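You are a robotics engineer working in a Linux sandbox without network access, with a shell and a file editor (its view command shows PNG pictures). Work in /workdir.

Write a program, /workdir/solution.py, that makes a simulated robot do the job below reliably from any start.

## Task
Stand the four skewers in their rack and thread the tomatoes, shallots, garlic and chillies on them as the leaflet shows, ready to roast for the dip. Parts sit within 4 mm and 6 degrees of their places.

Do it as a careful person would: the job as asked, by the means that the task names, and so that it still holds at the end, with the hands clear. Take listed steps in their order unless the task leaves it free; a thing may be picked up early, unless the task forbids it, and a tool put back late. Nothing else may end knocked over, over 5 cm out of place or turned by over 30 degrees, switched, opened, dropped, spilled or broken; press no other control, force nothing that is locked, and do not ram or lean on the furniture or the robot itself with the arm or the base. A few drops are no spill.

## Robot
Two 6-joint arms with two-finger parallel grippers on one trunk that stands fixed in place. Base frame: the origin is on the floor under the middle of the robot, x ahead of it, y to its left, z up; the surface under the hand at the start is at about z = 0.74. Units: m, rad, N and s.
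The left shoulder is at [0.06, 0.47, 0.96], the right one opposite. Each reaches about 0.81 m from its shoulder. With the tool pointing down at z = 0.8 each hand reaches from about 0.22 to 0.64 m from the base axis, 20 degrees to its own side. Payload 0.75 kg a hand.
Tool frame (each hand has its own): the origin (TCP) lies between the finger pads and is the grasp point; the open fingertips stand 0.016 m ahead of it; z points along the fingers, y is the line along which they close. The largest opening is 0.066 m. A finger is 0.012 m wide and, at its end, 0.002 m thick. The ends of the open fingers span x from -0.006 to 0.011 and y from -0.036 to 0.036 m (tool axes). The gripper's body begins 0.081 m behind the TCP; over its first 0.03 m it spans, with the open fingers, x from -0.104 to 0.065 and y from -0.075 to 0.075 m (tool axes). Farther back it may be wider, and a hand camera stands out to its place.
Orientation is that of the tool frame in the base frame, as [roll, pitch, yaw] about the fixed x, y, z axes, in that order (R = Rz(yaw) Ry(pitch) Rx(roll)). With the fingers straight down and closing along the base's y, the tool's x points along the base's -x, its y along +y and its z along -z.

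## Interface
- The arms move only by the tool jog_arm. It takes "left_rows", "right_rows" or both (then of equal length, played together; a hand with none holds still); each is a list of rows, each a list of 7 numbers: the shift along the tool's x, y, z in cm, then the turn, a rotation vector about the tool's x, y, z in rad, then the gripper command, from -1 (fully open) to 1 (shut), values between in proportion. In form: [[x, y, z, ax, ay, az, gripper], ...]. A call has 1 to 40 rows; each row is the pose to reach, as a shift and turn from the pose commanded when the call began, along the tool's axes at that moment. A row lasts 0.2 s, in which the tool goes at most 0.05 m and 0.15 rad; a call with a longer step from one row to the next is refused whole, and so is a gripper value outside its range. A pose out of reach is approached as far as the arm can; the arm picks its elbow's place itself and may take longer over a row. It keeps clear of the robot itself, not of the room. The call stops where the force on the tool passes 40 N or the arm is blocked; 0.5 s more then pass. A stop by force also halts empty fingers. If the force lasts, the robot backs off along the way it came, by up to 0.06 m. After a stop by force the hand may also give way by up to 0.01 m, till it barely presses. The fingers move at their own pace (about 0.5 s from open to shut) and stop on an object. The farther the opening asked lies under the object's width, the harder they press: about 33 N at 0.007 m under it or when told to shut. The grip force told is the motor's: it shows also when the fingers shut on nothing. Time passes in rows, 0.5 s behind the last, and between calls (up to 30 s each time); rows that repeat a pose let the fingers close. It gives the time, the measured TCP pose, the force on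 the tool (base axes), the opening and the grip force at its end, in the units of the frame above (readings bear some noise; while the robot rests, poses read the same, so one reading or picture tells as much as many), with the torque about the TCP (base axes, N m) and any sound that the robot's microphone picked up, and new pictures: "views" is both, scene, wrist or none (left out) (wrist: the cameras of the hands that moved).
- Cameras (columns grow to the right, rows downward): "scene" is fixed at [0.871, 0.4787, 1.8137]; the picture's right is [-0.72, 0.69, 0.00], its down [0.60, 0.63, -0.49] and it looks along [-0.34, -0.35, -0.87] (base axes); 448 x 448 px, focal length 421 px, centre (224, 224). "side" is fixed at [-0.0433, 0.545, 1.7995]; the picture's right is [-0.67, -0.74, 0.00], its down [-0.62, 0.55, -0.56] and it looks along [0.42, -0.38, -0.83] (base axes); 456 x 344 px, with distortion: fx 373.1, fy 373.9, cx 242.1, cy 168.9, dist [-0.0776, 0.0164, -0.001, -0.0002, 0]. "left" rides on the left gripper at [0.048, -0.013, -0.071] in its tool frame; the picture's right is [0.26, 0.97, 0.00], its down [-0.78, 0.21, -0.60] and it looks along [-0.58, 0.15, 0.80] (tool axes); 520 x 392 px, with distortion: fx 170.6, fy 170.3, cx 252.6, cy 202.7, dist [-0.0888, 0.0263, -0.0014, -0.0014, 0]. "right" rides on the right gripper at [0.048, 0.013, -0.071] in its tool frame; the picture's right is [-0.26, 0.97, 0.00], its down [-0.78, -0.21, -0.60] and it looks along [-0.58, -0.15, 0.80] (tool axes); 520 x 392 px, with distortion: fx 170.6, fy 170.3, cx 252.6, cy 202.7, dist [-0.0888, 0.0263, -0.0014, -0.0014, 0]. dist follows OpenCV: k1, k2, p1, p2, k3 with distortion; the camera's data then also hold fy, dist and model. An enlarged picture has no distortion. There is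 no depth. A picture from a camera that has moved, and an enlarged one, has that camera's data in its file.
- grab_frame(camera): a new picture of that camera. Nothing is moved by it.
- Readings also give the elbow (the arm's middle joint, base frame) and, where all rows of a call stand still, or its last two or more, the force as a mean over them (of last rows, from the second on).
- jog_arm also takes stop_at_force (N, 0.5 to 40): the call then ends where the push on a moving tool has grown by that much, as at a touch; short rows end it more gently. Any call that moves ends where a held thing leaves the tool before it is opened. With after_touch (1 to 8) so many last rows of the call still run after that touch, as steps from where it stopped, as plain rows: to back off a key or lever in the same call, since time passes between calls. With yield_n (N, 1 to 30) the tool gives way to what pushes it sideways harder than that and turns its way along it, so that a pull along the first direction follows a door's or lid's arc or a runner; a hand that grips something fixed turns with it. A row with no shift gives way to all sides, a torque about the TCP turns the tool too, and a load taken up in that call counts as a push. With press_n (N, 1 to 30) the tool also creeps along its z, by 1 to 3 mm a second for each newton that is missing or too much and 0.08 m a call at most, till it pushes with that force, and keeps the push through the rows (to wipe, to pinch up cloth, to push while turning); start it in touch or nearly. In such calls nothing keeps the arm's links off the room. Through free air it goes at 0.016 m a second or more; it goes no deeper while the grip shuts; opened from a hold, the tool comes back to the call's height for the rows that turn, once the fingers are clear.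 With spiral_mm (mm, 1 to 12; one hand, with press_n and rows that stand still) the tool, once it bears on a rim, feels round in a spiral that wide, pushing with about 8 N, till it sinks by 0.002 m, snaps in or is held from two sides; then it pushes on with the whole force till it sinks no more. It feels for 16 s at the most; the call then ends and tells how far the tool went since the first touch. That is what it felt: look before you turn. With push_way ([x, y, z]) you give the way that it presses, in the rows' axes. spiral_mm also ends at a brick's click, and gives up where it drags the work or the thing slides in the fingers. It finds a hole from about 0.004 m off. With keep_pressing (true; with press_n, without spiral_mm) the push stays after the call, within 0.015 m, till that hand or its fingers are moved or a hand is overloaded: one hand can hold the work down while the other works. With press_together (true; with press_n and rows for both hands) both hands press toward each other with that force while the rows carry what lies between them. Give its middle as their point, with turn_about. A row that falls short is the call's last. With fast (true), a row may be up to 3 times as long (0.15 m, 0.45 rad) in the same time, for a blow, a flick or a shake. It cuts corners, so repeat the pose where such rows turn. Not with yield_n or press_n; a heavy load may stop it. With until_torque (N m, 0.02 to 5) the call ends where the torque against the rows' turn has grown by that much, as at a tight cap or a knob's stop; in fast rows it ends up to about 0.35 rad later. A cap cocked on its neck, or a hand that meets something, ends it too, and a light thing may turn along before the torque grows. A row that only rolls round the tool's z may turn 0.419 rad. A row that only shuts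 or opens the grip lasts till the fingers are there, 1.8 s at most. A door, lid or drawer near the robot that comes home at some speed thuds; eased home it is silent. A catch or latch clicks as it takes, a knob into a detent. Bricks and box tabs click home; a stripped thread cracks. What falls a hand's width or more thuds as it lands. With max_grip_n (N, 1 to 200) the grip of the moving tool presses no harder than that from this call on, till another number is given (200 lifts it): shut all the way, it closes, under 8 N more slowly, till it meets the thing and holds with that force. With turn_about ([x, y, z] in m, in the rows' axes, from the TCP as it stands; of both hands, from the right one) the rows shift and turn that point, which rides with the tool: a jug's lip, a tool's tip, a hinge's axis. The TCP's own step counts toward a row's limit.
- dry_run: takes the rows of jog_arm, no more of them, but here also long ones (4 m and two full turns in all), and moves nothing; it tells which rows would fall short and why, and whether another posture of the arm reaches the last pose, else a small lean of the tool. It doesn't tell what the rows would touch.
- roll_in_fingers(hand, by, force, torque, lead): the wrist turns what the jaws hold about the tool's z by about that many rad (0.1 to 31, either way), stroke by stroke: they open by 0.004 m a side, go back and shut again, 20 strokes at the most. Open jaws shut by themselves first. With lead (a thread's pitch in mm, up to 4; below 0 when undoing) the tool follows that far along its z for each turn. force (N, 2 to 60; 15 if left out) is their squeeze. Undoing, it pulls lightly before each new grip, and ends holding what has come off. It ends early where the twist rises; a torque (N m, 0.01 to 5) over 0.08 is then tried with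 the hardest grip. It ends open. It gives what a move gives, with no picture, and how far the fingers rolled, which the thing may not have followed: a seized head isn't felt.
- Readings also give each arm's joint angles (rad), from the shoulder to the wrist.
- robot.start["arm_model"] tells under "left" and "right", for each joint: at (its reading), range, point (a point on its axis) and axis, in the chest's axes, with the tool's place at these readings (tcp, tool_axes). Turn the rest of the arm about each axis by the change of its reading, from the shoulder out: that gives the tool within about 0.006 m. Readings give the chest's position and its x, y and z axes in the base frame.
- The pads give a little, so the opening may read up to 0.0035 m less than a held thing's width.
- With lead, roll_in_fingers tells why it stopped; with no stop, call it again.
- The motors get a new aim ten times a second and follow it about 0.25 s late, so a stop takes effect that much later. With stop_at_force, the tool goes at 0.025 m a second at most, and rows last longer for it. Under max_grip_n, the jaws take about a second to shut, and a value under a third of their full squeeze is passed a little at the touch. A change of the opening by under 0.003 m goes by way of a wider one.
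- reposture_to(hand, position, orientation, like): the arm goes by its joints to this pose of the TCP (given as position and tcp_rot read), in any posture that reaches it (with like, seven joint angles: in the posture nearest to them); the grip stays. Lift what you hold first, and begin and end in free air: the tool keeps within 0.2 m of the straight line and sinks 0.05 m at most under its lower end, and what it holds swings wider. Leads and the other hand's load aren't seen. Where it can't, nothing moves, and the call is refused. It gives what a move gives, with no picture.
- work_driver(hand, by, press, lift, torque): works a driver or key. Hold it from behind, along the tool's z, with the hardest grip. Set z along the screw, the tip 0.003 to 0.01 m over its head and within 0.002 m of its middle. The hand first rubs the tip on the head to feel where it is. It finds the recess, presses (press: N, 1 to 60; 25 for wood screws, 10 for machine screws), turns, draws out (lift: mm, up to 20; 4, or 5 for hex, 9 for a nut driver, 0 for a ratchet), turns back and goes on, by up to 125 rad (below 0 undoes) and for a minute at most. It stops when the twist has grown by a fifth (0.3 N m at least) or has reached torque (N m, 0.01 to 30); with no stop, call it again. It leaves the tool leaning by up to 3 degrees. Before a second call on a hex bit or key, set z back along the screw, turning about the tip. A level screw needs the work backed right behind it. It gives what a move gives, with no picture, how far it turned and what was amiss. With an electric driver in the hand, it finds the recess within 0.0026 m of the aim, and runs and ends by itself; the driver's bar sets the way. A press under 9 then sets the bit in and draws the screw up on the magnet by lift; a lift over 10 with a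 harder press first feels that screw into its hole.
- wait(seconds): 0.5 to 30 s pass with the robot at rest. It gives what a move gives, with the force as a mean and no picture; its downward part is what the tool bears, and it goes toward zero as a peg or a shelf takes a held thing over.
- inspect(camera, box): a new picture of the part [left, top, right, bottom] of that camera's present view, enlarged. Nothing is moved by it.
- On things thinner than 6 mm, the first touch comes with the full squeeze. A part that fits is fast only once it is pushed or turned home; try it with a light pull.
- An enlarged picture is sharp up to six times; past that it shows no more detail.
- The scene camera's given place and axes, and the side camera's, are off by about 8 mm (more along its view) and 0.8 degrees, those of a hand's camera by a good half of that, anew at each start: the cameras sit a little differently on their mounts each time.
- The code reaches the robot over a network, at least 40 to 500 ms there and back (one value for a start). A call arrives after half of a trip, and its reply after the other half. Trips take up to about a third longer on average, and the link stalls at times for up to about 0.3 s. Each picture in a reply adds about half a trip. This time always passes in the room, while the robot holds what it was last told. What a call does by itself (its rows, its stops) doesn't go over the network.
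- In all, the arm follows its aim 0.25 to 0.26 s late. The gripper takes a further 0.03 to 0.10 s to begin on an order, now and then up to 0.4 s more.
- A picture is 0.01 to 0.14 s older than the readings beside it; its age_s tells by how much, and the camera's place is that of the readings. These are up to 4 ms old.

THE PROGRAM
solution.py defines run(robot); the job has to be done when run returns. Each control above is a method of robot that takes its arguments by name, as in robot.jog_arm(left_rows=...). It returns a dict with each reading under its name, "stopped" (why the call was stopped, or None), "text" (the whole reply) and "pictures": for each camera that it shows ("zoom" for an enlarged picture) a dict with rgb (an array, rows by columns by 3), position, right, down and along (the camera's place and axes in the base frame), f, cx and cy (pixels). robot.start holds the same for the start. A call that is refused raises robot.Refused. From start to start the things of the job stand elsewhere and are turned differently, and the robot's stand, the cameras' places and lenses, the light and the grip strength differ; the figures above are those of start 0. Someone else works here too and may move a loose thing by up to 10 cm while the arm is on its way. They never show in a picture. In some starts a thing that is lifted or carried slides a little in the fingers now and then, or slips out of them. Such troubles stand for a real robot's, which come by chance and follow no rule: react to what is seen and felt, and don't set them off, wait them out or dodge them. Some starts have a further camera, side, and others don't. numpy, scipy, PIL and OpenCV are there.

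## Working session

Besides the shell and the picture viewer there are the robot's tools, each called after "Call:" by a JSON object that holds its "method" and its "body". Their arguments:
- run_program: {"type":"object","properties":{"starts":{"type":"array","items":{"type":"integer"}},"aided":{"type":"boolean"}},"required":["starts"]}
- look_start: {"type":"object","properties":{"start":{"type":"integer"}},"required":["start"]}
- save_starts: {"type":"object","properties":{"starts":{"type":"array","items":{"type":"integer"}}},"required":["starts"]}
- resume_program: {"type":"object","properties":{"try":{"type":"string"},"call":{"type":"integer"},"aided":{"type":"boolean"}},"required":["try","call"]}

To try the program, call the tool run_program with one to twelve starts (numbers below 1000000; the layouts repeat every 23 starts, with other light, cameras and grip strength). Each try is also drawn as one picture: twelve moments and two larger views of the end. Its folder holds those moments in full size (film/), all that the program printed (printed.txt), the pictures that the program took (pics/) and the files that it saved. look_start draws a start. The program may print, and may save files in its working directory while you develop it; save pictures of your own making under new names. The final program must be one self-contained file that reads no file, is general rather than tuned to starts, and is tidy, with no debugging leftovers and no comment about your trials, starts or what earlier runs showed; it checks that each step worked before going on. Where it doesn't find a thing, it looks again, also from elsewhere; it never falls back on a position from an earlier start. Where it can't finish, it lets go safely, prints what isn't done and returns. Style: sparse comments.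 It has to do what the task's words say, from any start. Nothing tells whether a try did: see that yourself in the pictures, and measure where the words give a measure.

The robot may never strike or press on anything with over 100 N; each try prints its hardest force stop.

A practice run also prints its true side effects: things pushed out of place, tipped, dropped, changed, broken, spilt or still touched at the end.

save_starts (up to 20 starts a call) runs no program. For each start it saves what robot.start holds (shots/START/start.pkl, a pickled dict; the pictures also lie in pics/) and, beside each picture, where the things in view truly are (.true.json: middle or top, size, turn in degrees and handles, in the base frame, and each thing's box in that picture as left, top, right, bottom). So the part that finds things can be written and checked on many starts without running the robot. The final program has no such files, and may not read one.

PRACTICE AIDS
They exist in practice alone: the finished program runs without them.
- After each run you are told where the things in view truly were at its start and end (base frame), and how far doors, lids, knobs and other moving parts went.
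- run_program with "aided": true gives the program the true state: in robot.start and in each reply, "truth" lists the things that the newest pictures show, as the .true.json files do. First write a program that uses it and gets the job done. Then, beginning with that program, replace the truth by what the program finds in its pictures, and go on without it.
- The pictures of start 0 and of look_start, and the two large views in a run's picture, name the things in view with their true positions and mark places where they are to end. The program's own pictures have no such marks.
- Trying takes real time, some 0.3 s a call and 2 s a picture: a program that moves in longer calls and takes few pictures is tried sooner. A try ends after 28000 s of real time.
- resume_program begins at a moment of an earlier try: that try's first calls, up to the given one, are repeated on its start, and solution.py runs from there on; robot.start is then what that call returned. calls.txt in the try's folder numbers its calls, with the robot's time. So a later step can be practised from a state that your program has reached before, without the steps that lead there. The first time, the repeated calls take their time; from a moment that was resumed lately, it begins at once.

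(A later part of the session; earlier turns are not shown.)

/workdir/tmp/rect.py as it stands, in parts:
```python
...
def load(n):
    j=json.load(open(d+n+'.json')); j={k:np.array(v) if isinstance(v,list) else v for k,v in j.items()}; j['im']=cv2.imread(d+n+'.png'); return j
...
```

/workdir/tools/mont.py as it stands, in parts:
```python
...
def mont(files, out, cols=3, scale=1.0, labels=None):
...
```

View /workdir/tmp/a.png

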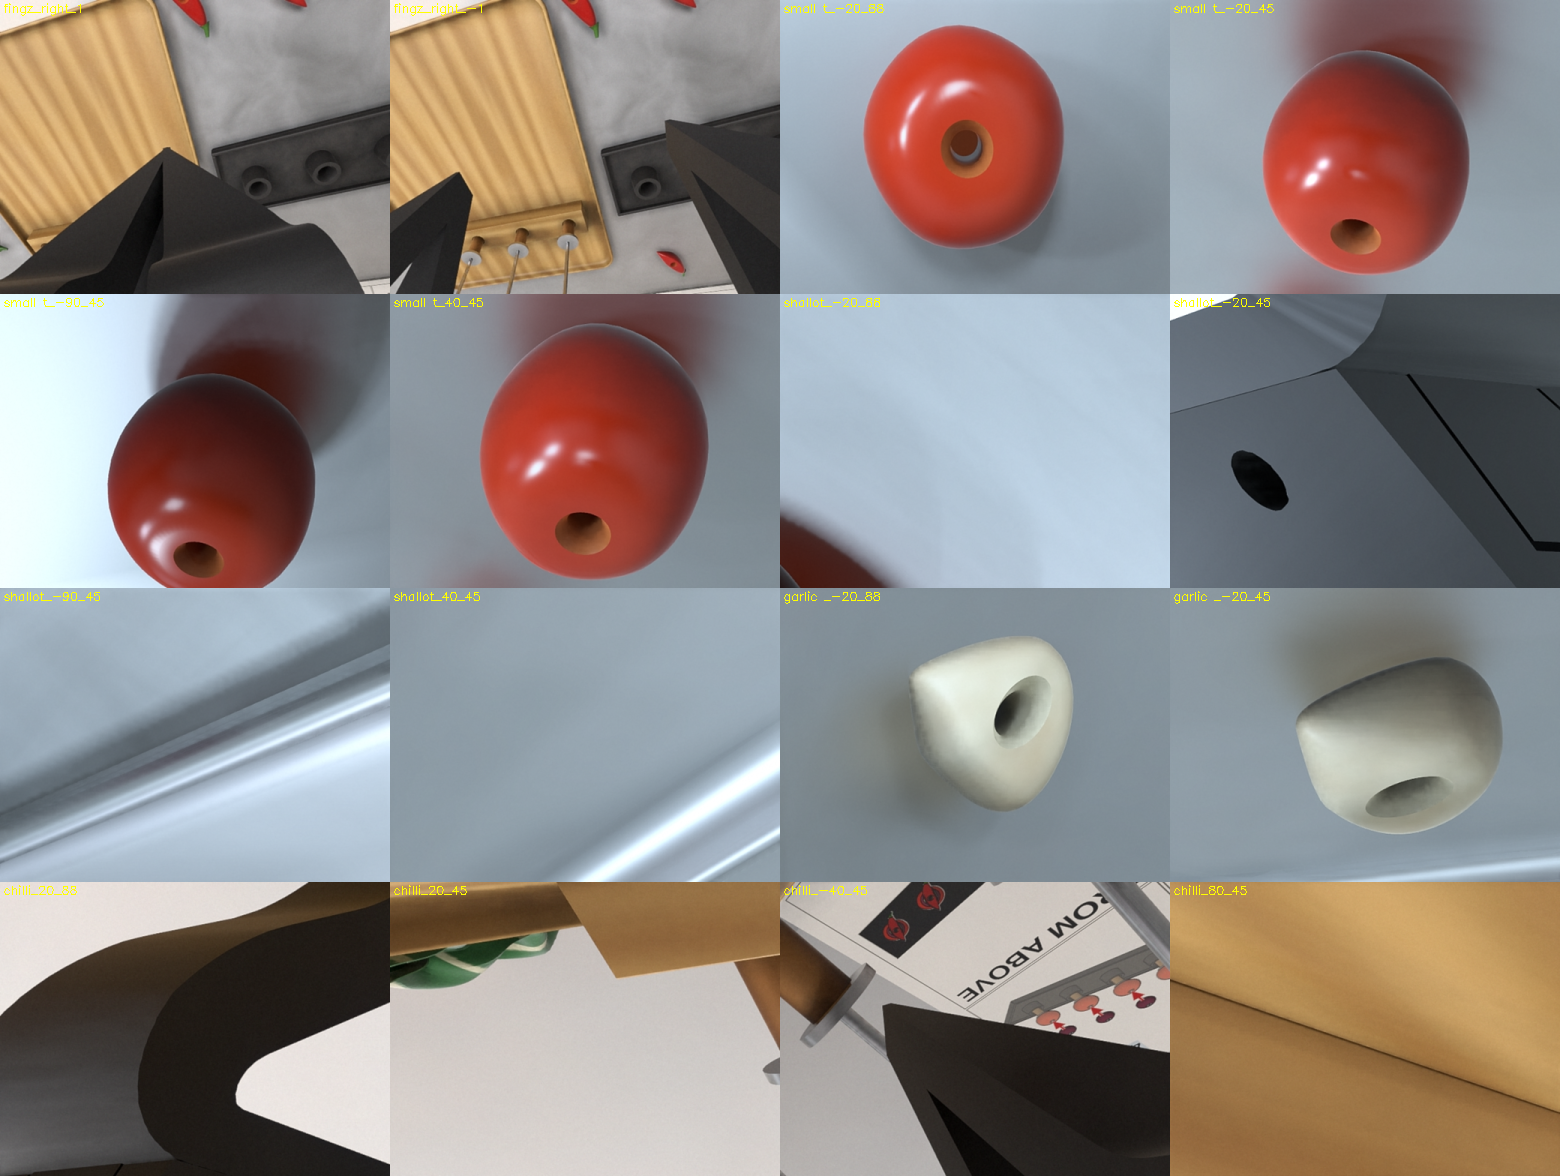

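View /workdir/tmp/b.png

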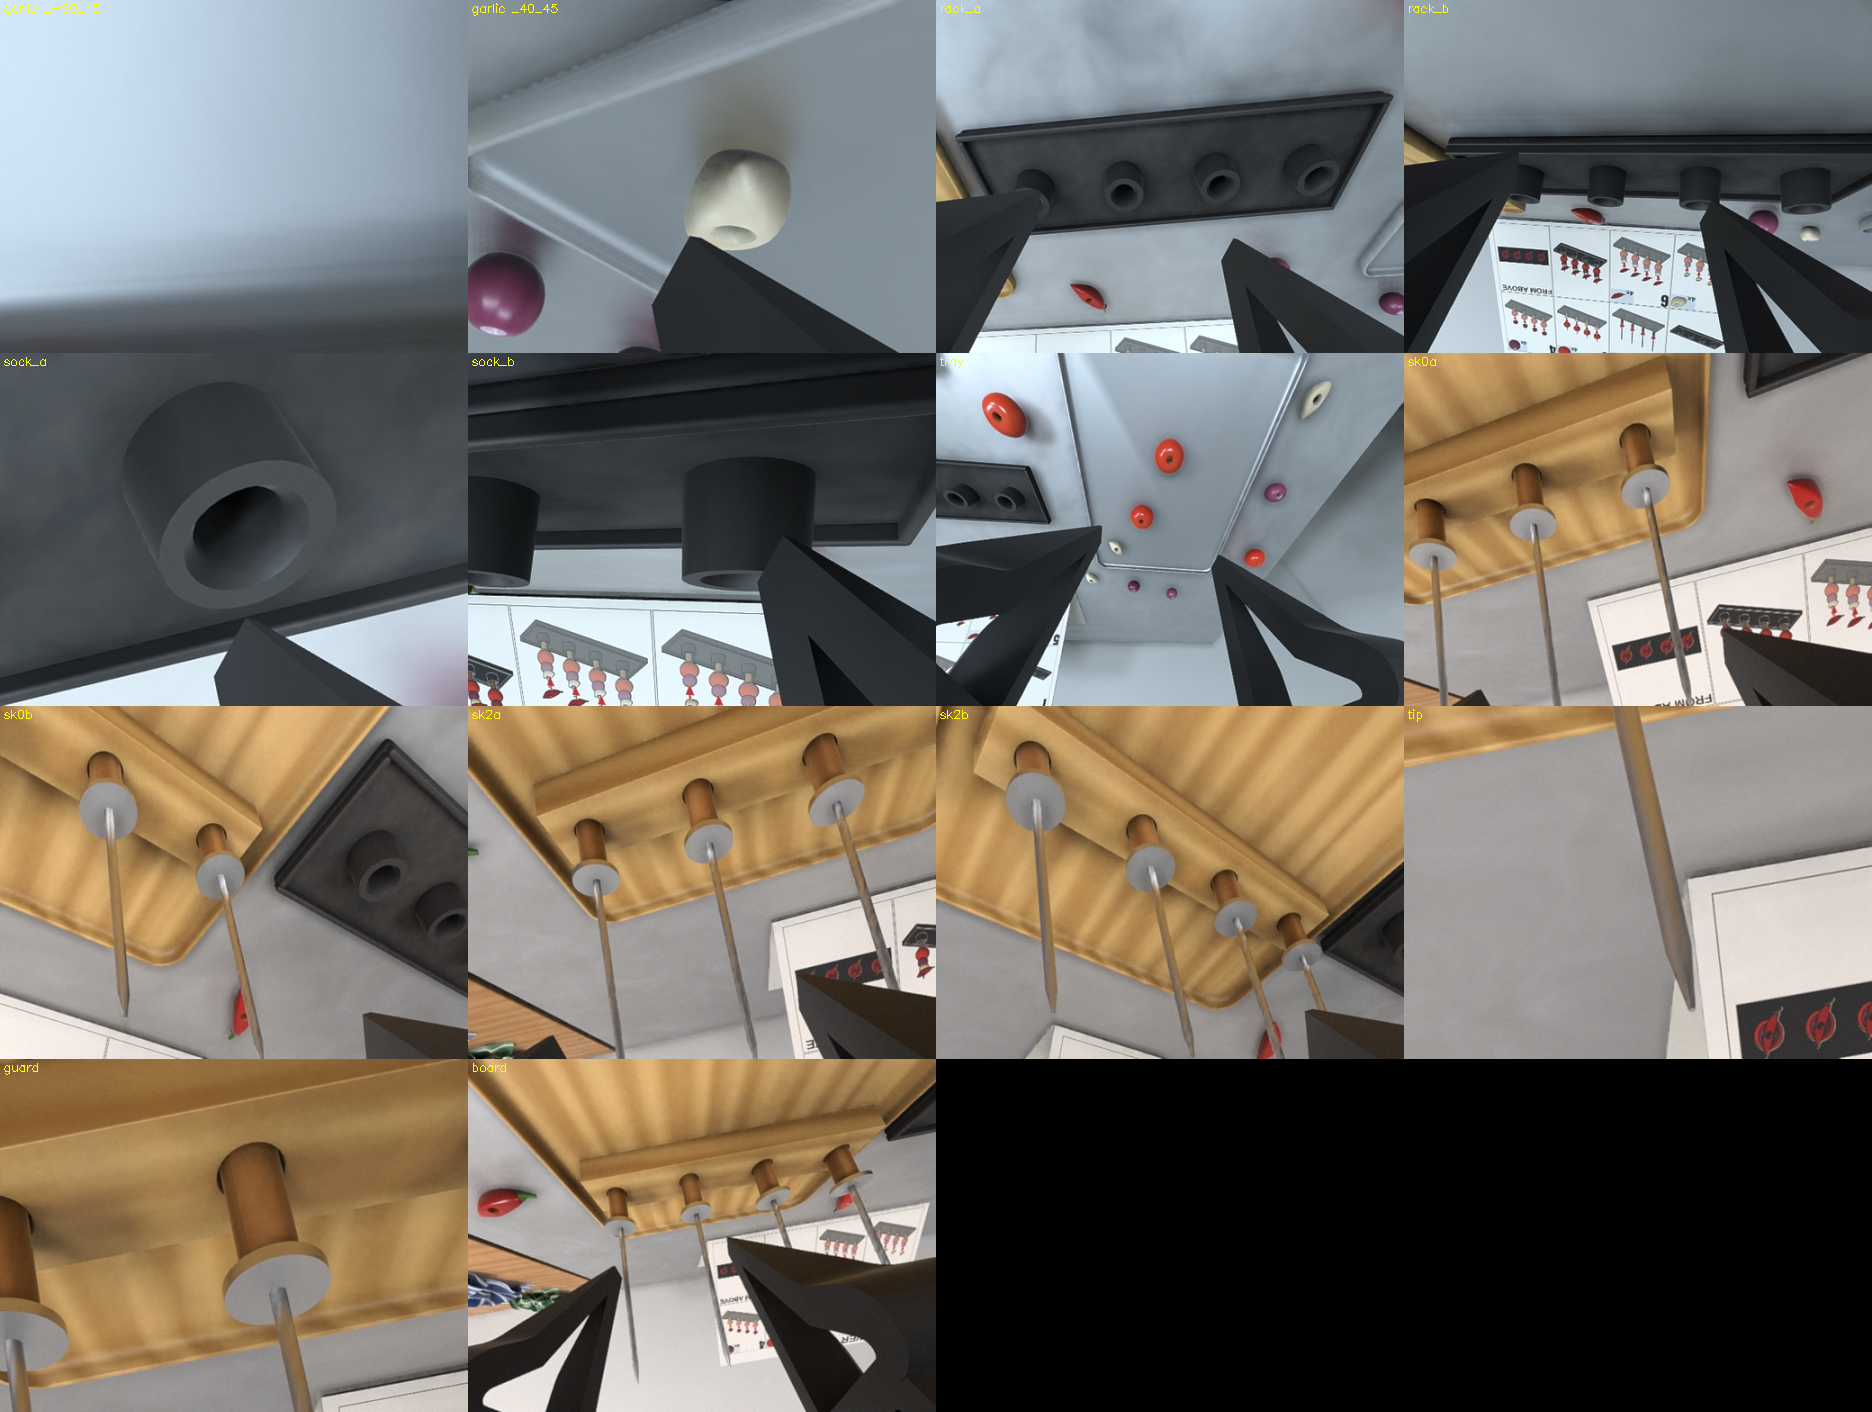

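View /workdir/tmp/c.png

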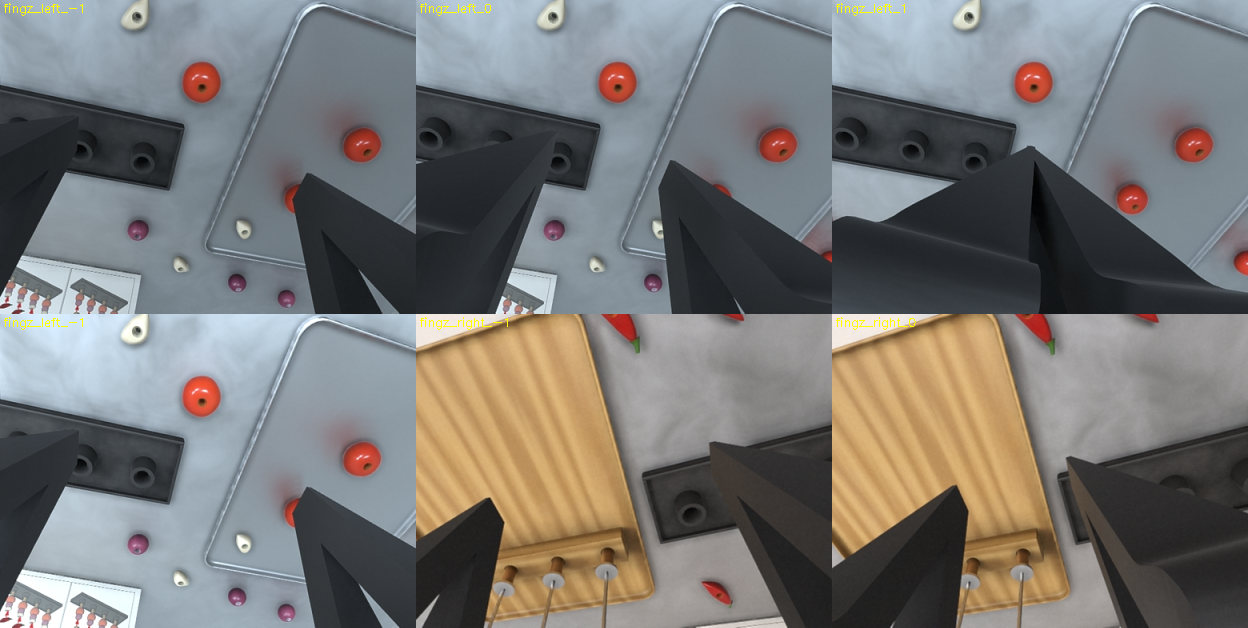

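```bash
cd /workdir; ls; ls runs tools tmp; cat tools/lib0.py; cat tmp/cal2.py
```

```text
pics
runs
shots
solution.py
start0
tmp
tools
runs:
002_start0
003_start5
004_start0
005_start0
006_start0
007_start0
008_start0
009_start0
009_start12
009_start6
009_start9
010_start9

tmp:
a.png
b.png
c.png
cal.py
cal2.py
e1.py
e2.py
e3.py
e4.py
e5.py
rect.py
show.py
stat.py

tools:
lib0.py
mont.py
import numpy as np, pickle, cv2, time
from scipy.spatial.transform import Rotation as Ro
np.set_printoptions(precision=4, suppress=True, linewidth=200)
def tool_R(az, tilt, roll=0.0):
    z=np.array([np.sin(tilt)*np.cos(az),np.sin(tilt)*np.sin(az),-np.cos(tilt)])
    y=np.array([-np.sin(az),np.cos(az),0]); x=np.cross(y,z)
    return np.c_[x,y,z]@Ro.from_rotvec([0,0,roll]).as_matrix()
D=np.radians
class Arm:
    def __init__(s, robot, hand):
        s.robot=robot; s.h=hand; s.read(robot.start); s.p=s.mp.copy(); s.R=s.mR.copy(); s.g=-1
    def read(s,r):
        s.mp=np.array(r[s.h+'_position']); s.mR=Ro.from_euler('xyz',r[s.h+'_tcp_rot']).as_matrix()
        s.F=np.array(r[s.h+'_contact_force']); s.w=r[s.h+'_grip_width']; s.q=np.array(r[s.h+'_joint angles']); s.r=r
    def move(s,p=None,R=None,g=None,step=0.03,hold=0,show=False,**kw):
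        p=s.p if p is None else np.array(p,float); R=s.R if R is None else R; g=s.g if g is None else g
        d=s.R.T@(p-s.p); w=Ro.from_matrix(s.R.T@R).as_rotvec()
        n=max(1,int(np.ceil(max(np.linalg.norm(d)/step,np.linalg.norm(w)/0.12))))
        rows=[[*(d*100*k/n),*(w*k/n),g] for k in range(1,n+1)]
        rows+= [rows[-1]]*hold
        r=s.robot.jog_arm(**{s.h+'_rows':[[float(v) for v in x] for x in rows]},**kw)
        s.p=p.copy(); s.R=R.copy(); s.g=g; s.read(r)
        if show: print(r['text'])
        print(s.h,'t=%.1f'%r['clock'],'cmd',s.p,'err mm',np.round((s.mp-s.p)*1000,1),'deg',np.round(np.degrees(Ro.from_matrix(s.mR@s.R.T).as_rotvec()),1),'F',s.F,'w',s.w,'q',s.q,r['stopped'])
        return r
def zoom_at(robot,cam,u,v,k,shape=(392,520)):
    w=shape[1]/k/2;h=shape[0]/k/2
    return robot.inspect(camera=cam,box=[int(u-w),int(v-h),int(u+w),int(v+h)])
def project(pic,P):
    d=np.asarray(P,float)-pic['position']
    x=d@pic['right']/(d@pic['along']); y=d@pic['down']/(d@pic['along'])
    if 'dist' in pic:
        k1,k2,p1,p2,k3=pic['dist']; r2=x*x+y*y; s=1+k1*r2+k2*r2*r2+k3*r2**3
        x,y=x*s+2*p1*x*y+p2*(r2+2*x*x), y*s+p1*(r2+2*y*y)+2*p2*x*y
    return np.stack([pic['cx']+pic['f']*x,pic['cy']+pic.get('fy',pic['f'])*y],-1)
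def truth(r,name):
    return [t for t in r['truth'] if t['name']==name]
import sys; sys.path.insert(0,'tools')
src=open('tmp/cal.py').read().split('for s in (0,6,9,12)')[0]; exec(src)
def Rz(a): c,s=np.cos(a),np.sin(a); o=np.zeros_like(a); return np.moveaxis(np.array([[c,-s,o],[s,c,o],[o,o,o+1]]),(0,1),(-2,-1))
def Ry(a): c,s=np.cos(a),np.sin(a); o=np.zeros_like(a); return np.moveaxis(np.array([[c,o,s],[o,o+1,o],[-s,o,c]]),(0,1),(-2,-1))
S=np.array([0.06,0.47,0.96]); L1,L2,L3,B=0.3059,0.3,0.1997,0.1963
def FK(q,dl=(0,0,0)):
    A=Rz(q[...,0]); F=A@Ry(q[...,1]+q[...,2]); R=F@Rz(q[...,3])@Ry(q[...,4])@Rz(q[...,5])
    return S+(A@Ry(q[...,1]+B))[...,2]*(L1+dl[0])+F[...,2]*(L2+dl[1])+R[...,2]*(L3+dl[2]),R
def IK(p,R):
    w=p-L3*R[:,2]-S; d=np.linalg.norm(w); a1=np.arctan2(w[1],w[0])
    e=np.arccos((d*d-L1*L1-L2*L2)/(2*L1*L2)); u=np.arctan2(np.hypot(*w[:2]),w[2])-np.arctan2(L2*np.sin(e),L1+L2*np.cos(e))
    M=(Rz(a1)@Ry(u+e)).T@R
    return np.array([a1,u-B,e+B,np.arctan2(M[1,2],M[0,2]),np.arccos(M[2,2]),np.arctan2(M[2,1],-M[2,0])])
for s in (0,6,9,12):
    st,out=pickle.load(open(f'runs/009_start{s}/calib.pkl','rb'))
    T=[t for t in st['truth'] if t['name'] in('small tomato','shallot')]
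    P=np.array([t['centre'] for t in T]); rad=np.array([0.019 if t['name']!='shallot' else 0.0145 for t in T])
    P[:,2]=[t['foot_top_z'][0]+(0.0165 if t['name']!='shallot' else 0.0135) for t in T]
    obs=[]; Q=[]; Cs=[]; cs=[];dq=[]
    for k,r in enumerate(out):
        pic=r['pictures']['left']; C=np.c_[pic['right'],pic['down'],pic['along']]
        Rm=Ro.from_euler('xyz',r['left_tcp_rot']).as_matrix(); q=IK(np.array(r['left_position']),Rm); Q.append(q)
        dq.append(np.abs(q)-np.abs(np.delete(r['left_joint angles'],2)))
        Cs.append(Rm.T@C); cs.append(Rm.T@(pic['position']-r['left_position']))
        D_=(P-pic['position'])@C; dist=np.linalg.norm(D_,axis=1); D_/=dist[:,None]
        for n,a in blobs(pic):
            e=np.arccos(np.clip(D_@n,-1,1)); i=np.argmin(e)
            if e[i]<0.12 and abs(np.log(a*dist[i]/rad[i]))<0.2: obs.append((k,i,n))
    Q=np.array(Q); Cs=np.array(Cs); cs=np.array(cs)
    print('start',s,'cam in tool',cs.mean(0),cs.std(0)*1000,np.degrees(Ro.from_matrix(Cs@Cs[0].T).as_rotvec().std(0)))
    ks=np.array([o[0] for o in obs]); iis=np.array([o[1] for o in obs]); ns=np.array([o[2] for o in obs])
    Cm=Ro.from_matrix(Cs).mean().as_matrix()
    def run(name,sig,fixedcam=False,free=0.0003):
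        sig=np.r_[sig,np.tile([free,free,0.0003],len(P))]+1e-9
        def res(y):
            x=y*sig; q=Q+x[6:12]
            q[:,1]+=x[12]*(np.sin(Q[:,1]+B)+0.6*np.sin(Q[:,1]+Q[:,2])); q[:,2]+=x[13]*np.sin(Q[:,1]+Q[:,2]); 
            _,R0=FK(Q); ax=(Rz(Q[:,0])@Ry(Q[:,1]+Q[:,2])@Rz(Q[:,3])); g=np.cross(R0[...,2],[0,0,-1.])
            q[:,4]+=x[14]*np.sum(g*ax[...,1],1); q[:,3]+=x[15]*np.sum(g*ax[...,2],1)
            p,R=FK(q,x[21:24]); Rb=Ro.from_rotvec([x[19],x[20],0]).as_matrix(); p=(p-S)@Rb.T+S+x[16:19]; R=Rb@R
            c=p+np.einsum('kij,kj->ki',R,(cs.mean(0)+0*cs if fixedcam else cs)+x[:3]); C=R@Ro.from_rotvec(x[3:6]).as_matrix()@(Cm if fixedcam else Cs)
            d=np.einsum('ki,kij->kj',(P+x[24:].reshape(-1,3))[iis]-c[ks],C[ks]); e=(d-ns*np.linalg.norm(d,axis=1)[:,None])*1000
            return np.r_[e.ravel()/0.25,y]
        f=least_squares(res,np.zeros(len(sig)),loss='soft_l1',f_scale=2.5); x=f.x*sig
        e=np.linalg.norm(f.fun[:-len(sig)].reshape(-1,3),axis=1)*0.25
        print('  %-9s med %.2f p90 %.2f'%(name,np.median(e),np.percentile(e,90)),'cam',np.round(x[:3]*1000,1),np.round(np.degrees(x[3:6]),1),'dq',np.round(np.degrees(x[6:12]),1),'flex',np.round(np.degrees(x[12:16]),2),'base',np.round(x[16:19]*1000,1),np.round(np.degrees(x[19:21]),2),'len',np.round(x[21:24]*1000,1))
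    def sg(fl,b,t,l): return np.r_[[0.004]*3,[0.007]*3,[0.03]*6,[fl]*4,[b]*3,[t]*2,[l]*3]
    run('shift',sg(0,0.005,0,0)); run('shift fc',sg(0,0.005,0,0),True); run('sh+flex',sg(0.01,0.005,0,0)); run('tilt+len',sg(0.01,0,0.01,0.004)); run('all',sg(0.01,0.005,0.01,0.004)); run('free',sg(0.01,0.005,0,0),free=0.02)
```

View /workdir/start0/pics/000_scene.png

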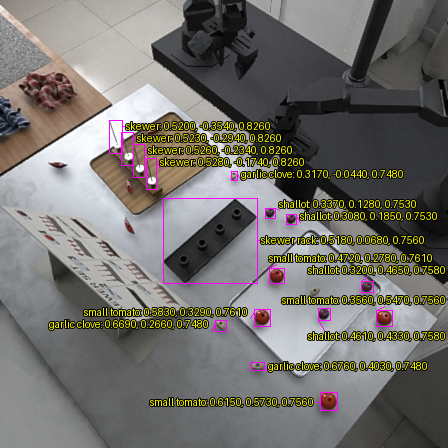

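```bash
cd /workdir; ls runs/002_start0 runs/002_start0/pics runs/003_start5/pics runs/004_start0/pics | head -80; ls pics; cat tmp/cal.py | head -50; cat tmp/e5.py; cat tools/mont.py
```

```text
runs/002_start0:
calls.txt
film
film.png
pics
printed.txt
solution.py

runs/002_start0/pics:
000_left.json
000_left.png
000_right.json
000_right.png
000_scene.json
000_scene.png
000_side.json
000_side.png
001_zoom.json
001_zoom.png
002_zoom.json
002_zoom.png
003_zoom.json
003_zoom.png
004_zoom.json
004_zoom.png
005_zoom.json
005_zoom.png
006_zoom.json
006_zoom.png
007_zoom.json
007_zoom.png
008_zoom.json
008_zoom.png

runs/003_start5/pics:
000_left.json
000_left.png
000_right.json
000_right.png
000_scene.json
000_scene.png
000_side.json
000_side.png
001_zoom.json
001_zoom.png
002_zoom.json
002_zoom.png
003_zoom.json
003_zoom.png
004_zoom.json
004_zoom.png
005_zoom.json
005_zoom.png
006_zoom.json
006_zoom.png

runs/004_start0/pics:
000_left.json
000_left.png
000_right.json
000_right.png
000_scene.json
000_scene.png
000_side.json
000_side.png
003_right.json
003_right.png
003_scene.json
003_scene.png
047_left.json
047_left.png
048_left.json
048_left.png
051_left.json
051_left.png
052_left.json
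052_left.png
import sys; sys.path.insert(0,'tools')
from lib0 import *
from scipy.optimize import least_squares
def undist(pic,uv):
    x=(uv[:,0]-pic['cx'])/pic['f']; y=(uv[:,1]-pic['cy'])/pic.get('fy',pic['f'])
    x0,y0=x.copy(),y.copy()
    if 'dist' in pic:
        k1,k2,p1,p2,k3=pic['dist']
        for _ in range(25):
            r2=x*x+y*y; s=1+k1*r2+k2*r2*r2
            x,y=(x0-2*p1*x*y-p2*(r2+2*x*x))/s,(y0-p1*(r2+2*y*y)-2*p2*x*y)/s
    d=np.c_[x,y,np.ones(len(x))]; return d/np.linalg.norm(d,axis=1)[:,None]
def blobs(pic):
    im=pic['rgb'].astype(np.float32); r,g,b=im[...,0],im[...,1],im[...,2]
    red=(r-g)/(r+g+30)
    m=(red>0.13).astype(np.uint8)
    cs,_=cv2.findContours(m,cv2.RETR_EXTERNAL,cv2.CHAIN_APPROX_NONE)
    out=[]
    for c in cs:
        if len(c)<20: continue
        c=c[:,0].astype(float)
        if c.min()<1 or c[:,0].max()>518 or c[:,1].max()>390: continue
        d=undist(pic,c+0.5)
        n=np.linalg.lstsq(d,np.ones(len(d)),rcond=None)[0]; ang=np.arccos(np.clip(d@n/np.linalg.norm(n),-1,1))
        if ang.std()/ang.mean()<0.07: out.append((n/np.linalg.norm(n),ang.mean()))
    return out
def fk(model,q):
    R=np.eye(3); t=np.zeros(3); frames=[]
    for j in range(7):
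        a=np.array(model['axis'][j]); p=np.array(model['point'][j])
        if j==2: continue
        a=a/np.linalg.norm(a)
        frames.append((R@p+t,R@a))
        Rj=Ro.from_rotvec(a*(q[j]-model['at'][j])).as_matrix()
        t=R@(p-Rj@p)+t; R=R@Rj
    return R@np.array(model['tcp'])+t+[0,0,0.96], R@np.array(model['tool_axes']).T, frames
for s in (0,6,9,12):
    st,out=pickle.load(open(f'runs/009_start{s}/calib.pkl','rb'))
    T=[t for t in st['truth'] if t['name'] in('small tomato','shallot')]
    P=np.array([t['centre'] for t in T]); rad=np.array([0.019 if t['name']!='shallot' else 0.0145 for t in T])
    obs=[]; fe=[]
    for k,r in enumerate(out):
        pic=r['pictures']['left']; C=np.c_[pic['right'],pic['down'],pic['along']]
        p,R,fr=fk(st['arm_model']['left'],r['left_joint angles'])
        Rm=Ro.from_euler('xyz',r['left_tcp_rot']).as_matrix()
        fe.append(np.r_[(p-r['left_position'])*1000,np.degrees(Ro.from_matrix(R@Rm.T).as_rotvec()),Rm.T@(pic['position']-r['left_position'])*1000])
        r['fr']=fr
        D_=(P-pic['position'])@C; dist=np.linalg.norm(D_,axis=1); D_/=dist[:,None]
        for n,a in blobs(pic):
            e=np.arccos(np.clip(D_@n,-1,1)); i=np.argmin(e)
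def run(robot):
    L=Arm(robot,'left'); Rr=Arm(robot,'right')
    out=[]; T=robot.start['truth']
    def keep(tag,r): out.append((tag,{k:v for k,v in r.items() if k not in('text','truth')}))
    def look(A,tag,P,az,el,dist,k,g=None):
        P=np.array(P); c=P+dist*np.array([-np.cos(az)*np.cos(el),-np.sin(az)*np.cos(el),np.sin(el)])
        R=tool_R(az,np.pi/2-el-D(12)); p=c-R@np.array([0.048,-0.013 if A.h=='left' else 0.013,-0.072])
        r=A.move(p,R,step=0.04,hold=1,views='wrist'); keep(tag+'_full',r)
        u,v=project(r['pictures'][A.h],P); u=np.clip(u,260/k+1,519-260/k); v=np.clip(v,196/k+1,391-196/k)
        z=zoom_at(robot,A.h,u,v,k); keep(tag,z)
    for A in (L,Rr):
        for g in (-1,0,1,-1):
            r=A.move(g=g,hold=2,views='wrist'); keep(f'fing_{A.h}_{g}',r)
            keep(f'fingz_{A.h}_{g}',zoom_at(robot,A.h,260,180,2.6))
    Rr.move([0.3,-0.4,1.05],tool_R(D(0),D(0)))
    get=lambda n,i:[t for t in T if t['name']==n][i]['centre']
    for n,i in (('small tomato',2),('shallot',0),('garlic clove',0)):
        for az,el in ((-20,88),(-20,45),(-90,45),(40,45)):
            look(L,f'{n[:7]}_{az}_{el}',get(n,i),D(az),D(el),0.16,6)
    rk=np.array(get('skewer rack',0))
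    look(L,'rack_a',rk,D(-10),D(85),0.25,2); look(L,'rack_b',rk,D(-10),D(50),0.22,2); look(L,'sock_a',rk+[0,0.035,0.016],D(-20),D(85),0.14,5); look(L,'sock_b',rk+[0,0.105,0.01],D(-20),D(45),0.15,4)
    look(L,'tray',[0.45,0.37,0.745],D(0),D(85),0.36,1.2)
    L.move([0.3,0.4,1.05],tool_R(D(0),D(0)))
    for i in (0,2):
        sk=np.array(get('skewer',i))
        look(Rr,f'sk{i}a',sk,D(0),D(35),0.2,2.6); look(Rr,f'sk{i}b',sk,D(50),D(50),0.25,3.5)
    look(Rr,'tip',sk+[0,0,0.07],D(10),D(35),0.14,6); look(Rr,'guard',sk+[0,0,-0.045],D(10),D(35),0.15,4)
    look(Rr,'board',[0.5,-0.28,0.745],D(0),D(85),0.36,1.2)
    for az,el in ((20,88),(20,45),(-40,45),(80,45)):
        look(Rr,f'chilli_{az}_{el}',CH,D(az),D(el),0.16,4.5)
    pickle.dump((robot.start,out),open('geo.pkl','wb'))
import sys, cv2, numpy as np
def mont(files, out, cols=3, scale=1.0, labels=None):
    ims=[cv2.imread(f) if isinstance(f,str) else f for f in files]
    ims=[cv2.resize(i,None,fx=scale,fy=scale,interpolation=cv2.INTER_CUBIC if scale>1 else cv2.INTER_AREA) for i in ims]
    h=max(i.shape[0] for i in ims); w=max(i.shape[1] for i in ims)
    rows=(len(ims)+cols-1)//cols
    M=np.zeros((rows*h,cols*w,3),np.uint8)
    for k,i in enumerate(ims):
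        r,c=divmod(k,cols); M[r*h:r*h+i.shape[0],c*w:c*w+i.shape[1]]=i
        lab = labels[k] if labels else ('/'.join(files[k].split('/')[-3:]).replace('/pics','') if isinstance(files[k],str) else str(k))
        cv2.putText(M,lab,(c*w+3,r*h+12),0,0.4,(0,255,255),1)
    cv2.imwrite(out,M)
if __name__=='__main__':
    mont(sys.argv[4:],sys.argv[1],int(sys.argv[2]),float(sys.argv[3]))
```

```bash
cd /workdir; python3 - <<'E'
import sys,pickle,cv2; sys.path.insert(0,'tools')
from mont import mont
st,out=pickle.load(open('runs/010_start9/geo.pkl','rb'))
print([t for t,_ in out])
d=dict(out)
def im(t):
    p=d[t]['pictures']; return list(p.values())[0]['rgb'][...,::-1].copy()
tags=['fing_left_-1','fingz_left_-1','fingz_left_0','fingz_left_1','small t_-20_45','garlic _-20_45','sock_a','sock_b','sk0a','tip','guard','board']
tags=[t for t in tags if t in d]
mont([im(t) for t in tags],'tmp/a.png',3,1.0,tags)
E
ls runs/003_start5/pics runs/004_start0/pics | grep png | tr '\n' ' '; python3 tools/mont.py tmp/b.png 4 0.7 runs/002_start0/pics/00[1-8]_zoom.png
```

```text
['fing_left_-1', 'fingz_left_-1', 'fing_left_0', 'fingz_left_0', 'fing_left_1', 'fingz_left_1', 'fing_left_-1', 'fingz_left_-1', 'fing_right_-1', 'fingz_right_-1', 'fing_right_0', 'fingz_right_0', 'fing_right_1', 'fingz_right_1', 'fing_right_-1', 'fingz_right_-1', 'small t_-20_88_full', 'small t_-20_88', 'small t_-20_45_full', 'small t_-20_45', 'small t_-90_45_full', 'small t_-90_45', 'small t_40_45_full', 'small t_40_45', 'shallot_-20_88_full', 'shallot_-20_88', 'shallot_-20_45_full', 'shallot_-20_45', 'shallot_-90_45_full', 'shallot_-90_45', 'shallot_40_45_full', 'shallot_40_45', 'garlic _-20_88_full', 'garlic _-20_88', 'garlic _-20_45_full', 'garlic _-20_45', 'garlic _-90_45_full', 'garlic _-90_45', 'garlic _40_45_full',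 'garlic _40_45', 'rack_a_full', 'rack_a', 'rack_b_full', 'rack_b', 'sock_a_full', 'sock_a', 'sock_b_full', 'sock_b', 'tray_full', 'tray', 'sk0a_full', 'sk0a', 'sk0b_full', 'sk0b', 'sk2a_full', 'sk2a', 'sk2b_full', 'sk2b', 'tip_full', 'tip', 'guard_full', 'guard', 'board_full', 'board', 'chilli_20_88_full', 'chilli_20_88', 'chilli_20_45_full', 'chilli_20_45', 'chilli_-40_45_full', 'chilli_-40_45', 'chilli_80_45_full', 'chilli_80_45']
000_left.png 000_right.png 000_scene.png 000_side.png 001_zoom.png 002_zoom.png 003_zoom.png 004_zoom.png 005_zoom.png 006_zoom.png 000_left.png 000_right.png 000_scene.png 000_side.png 003_right.png 003_scene.png 047_left.png 048_left.png 051_left.png 052_left.png 
```

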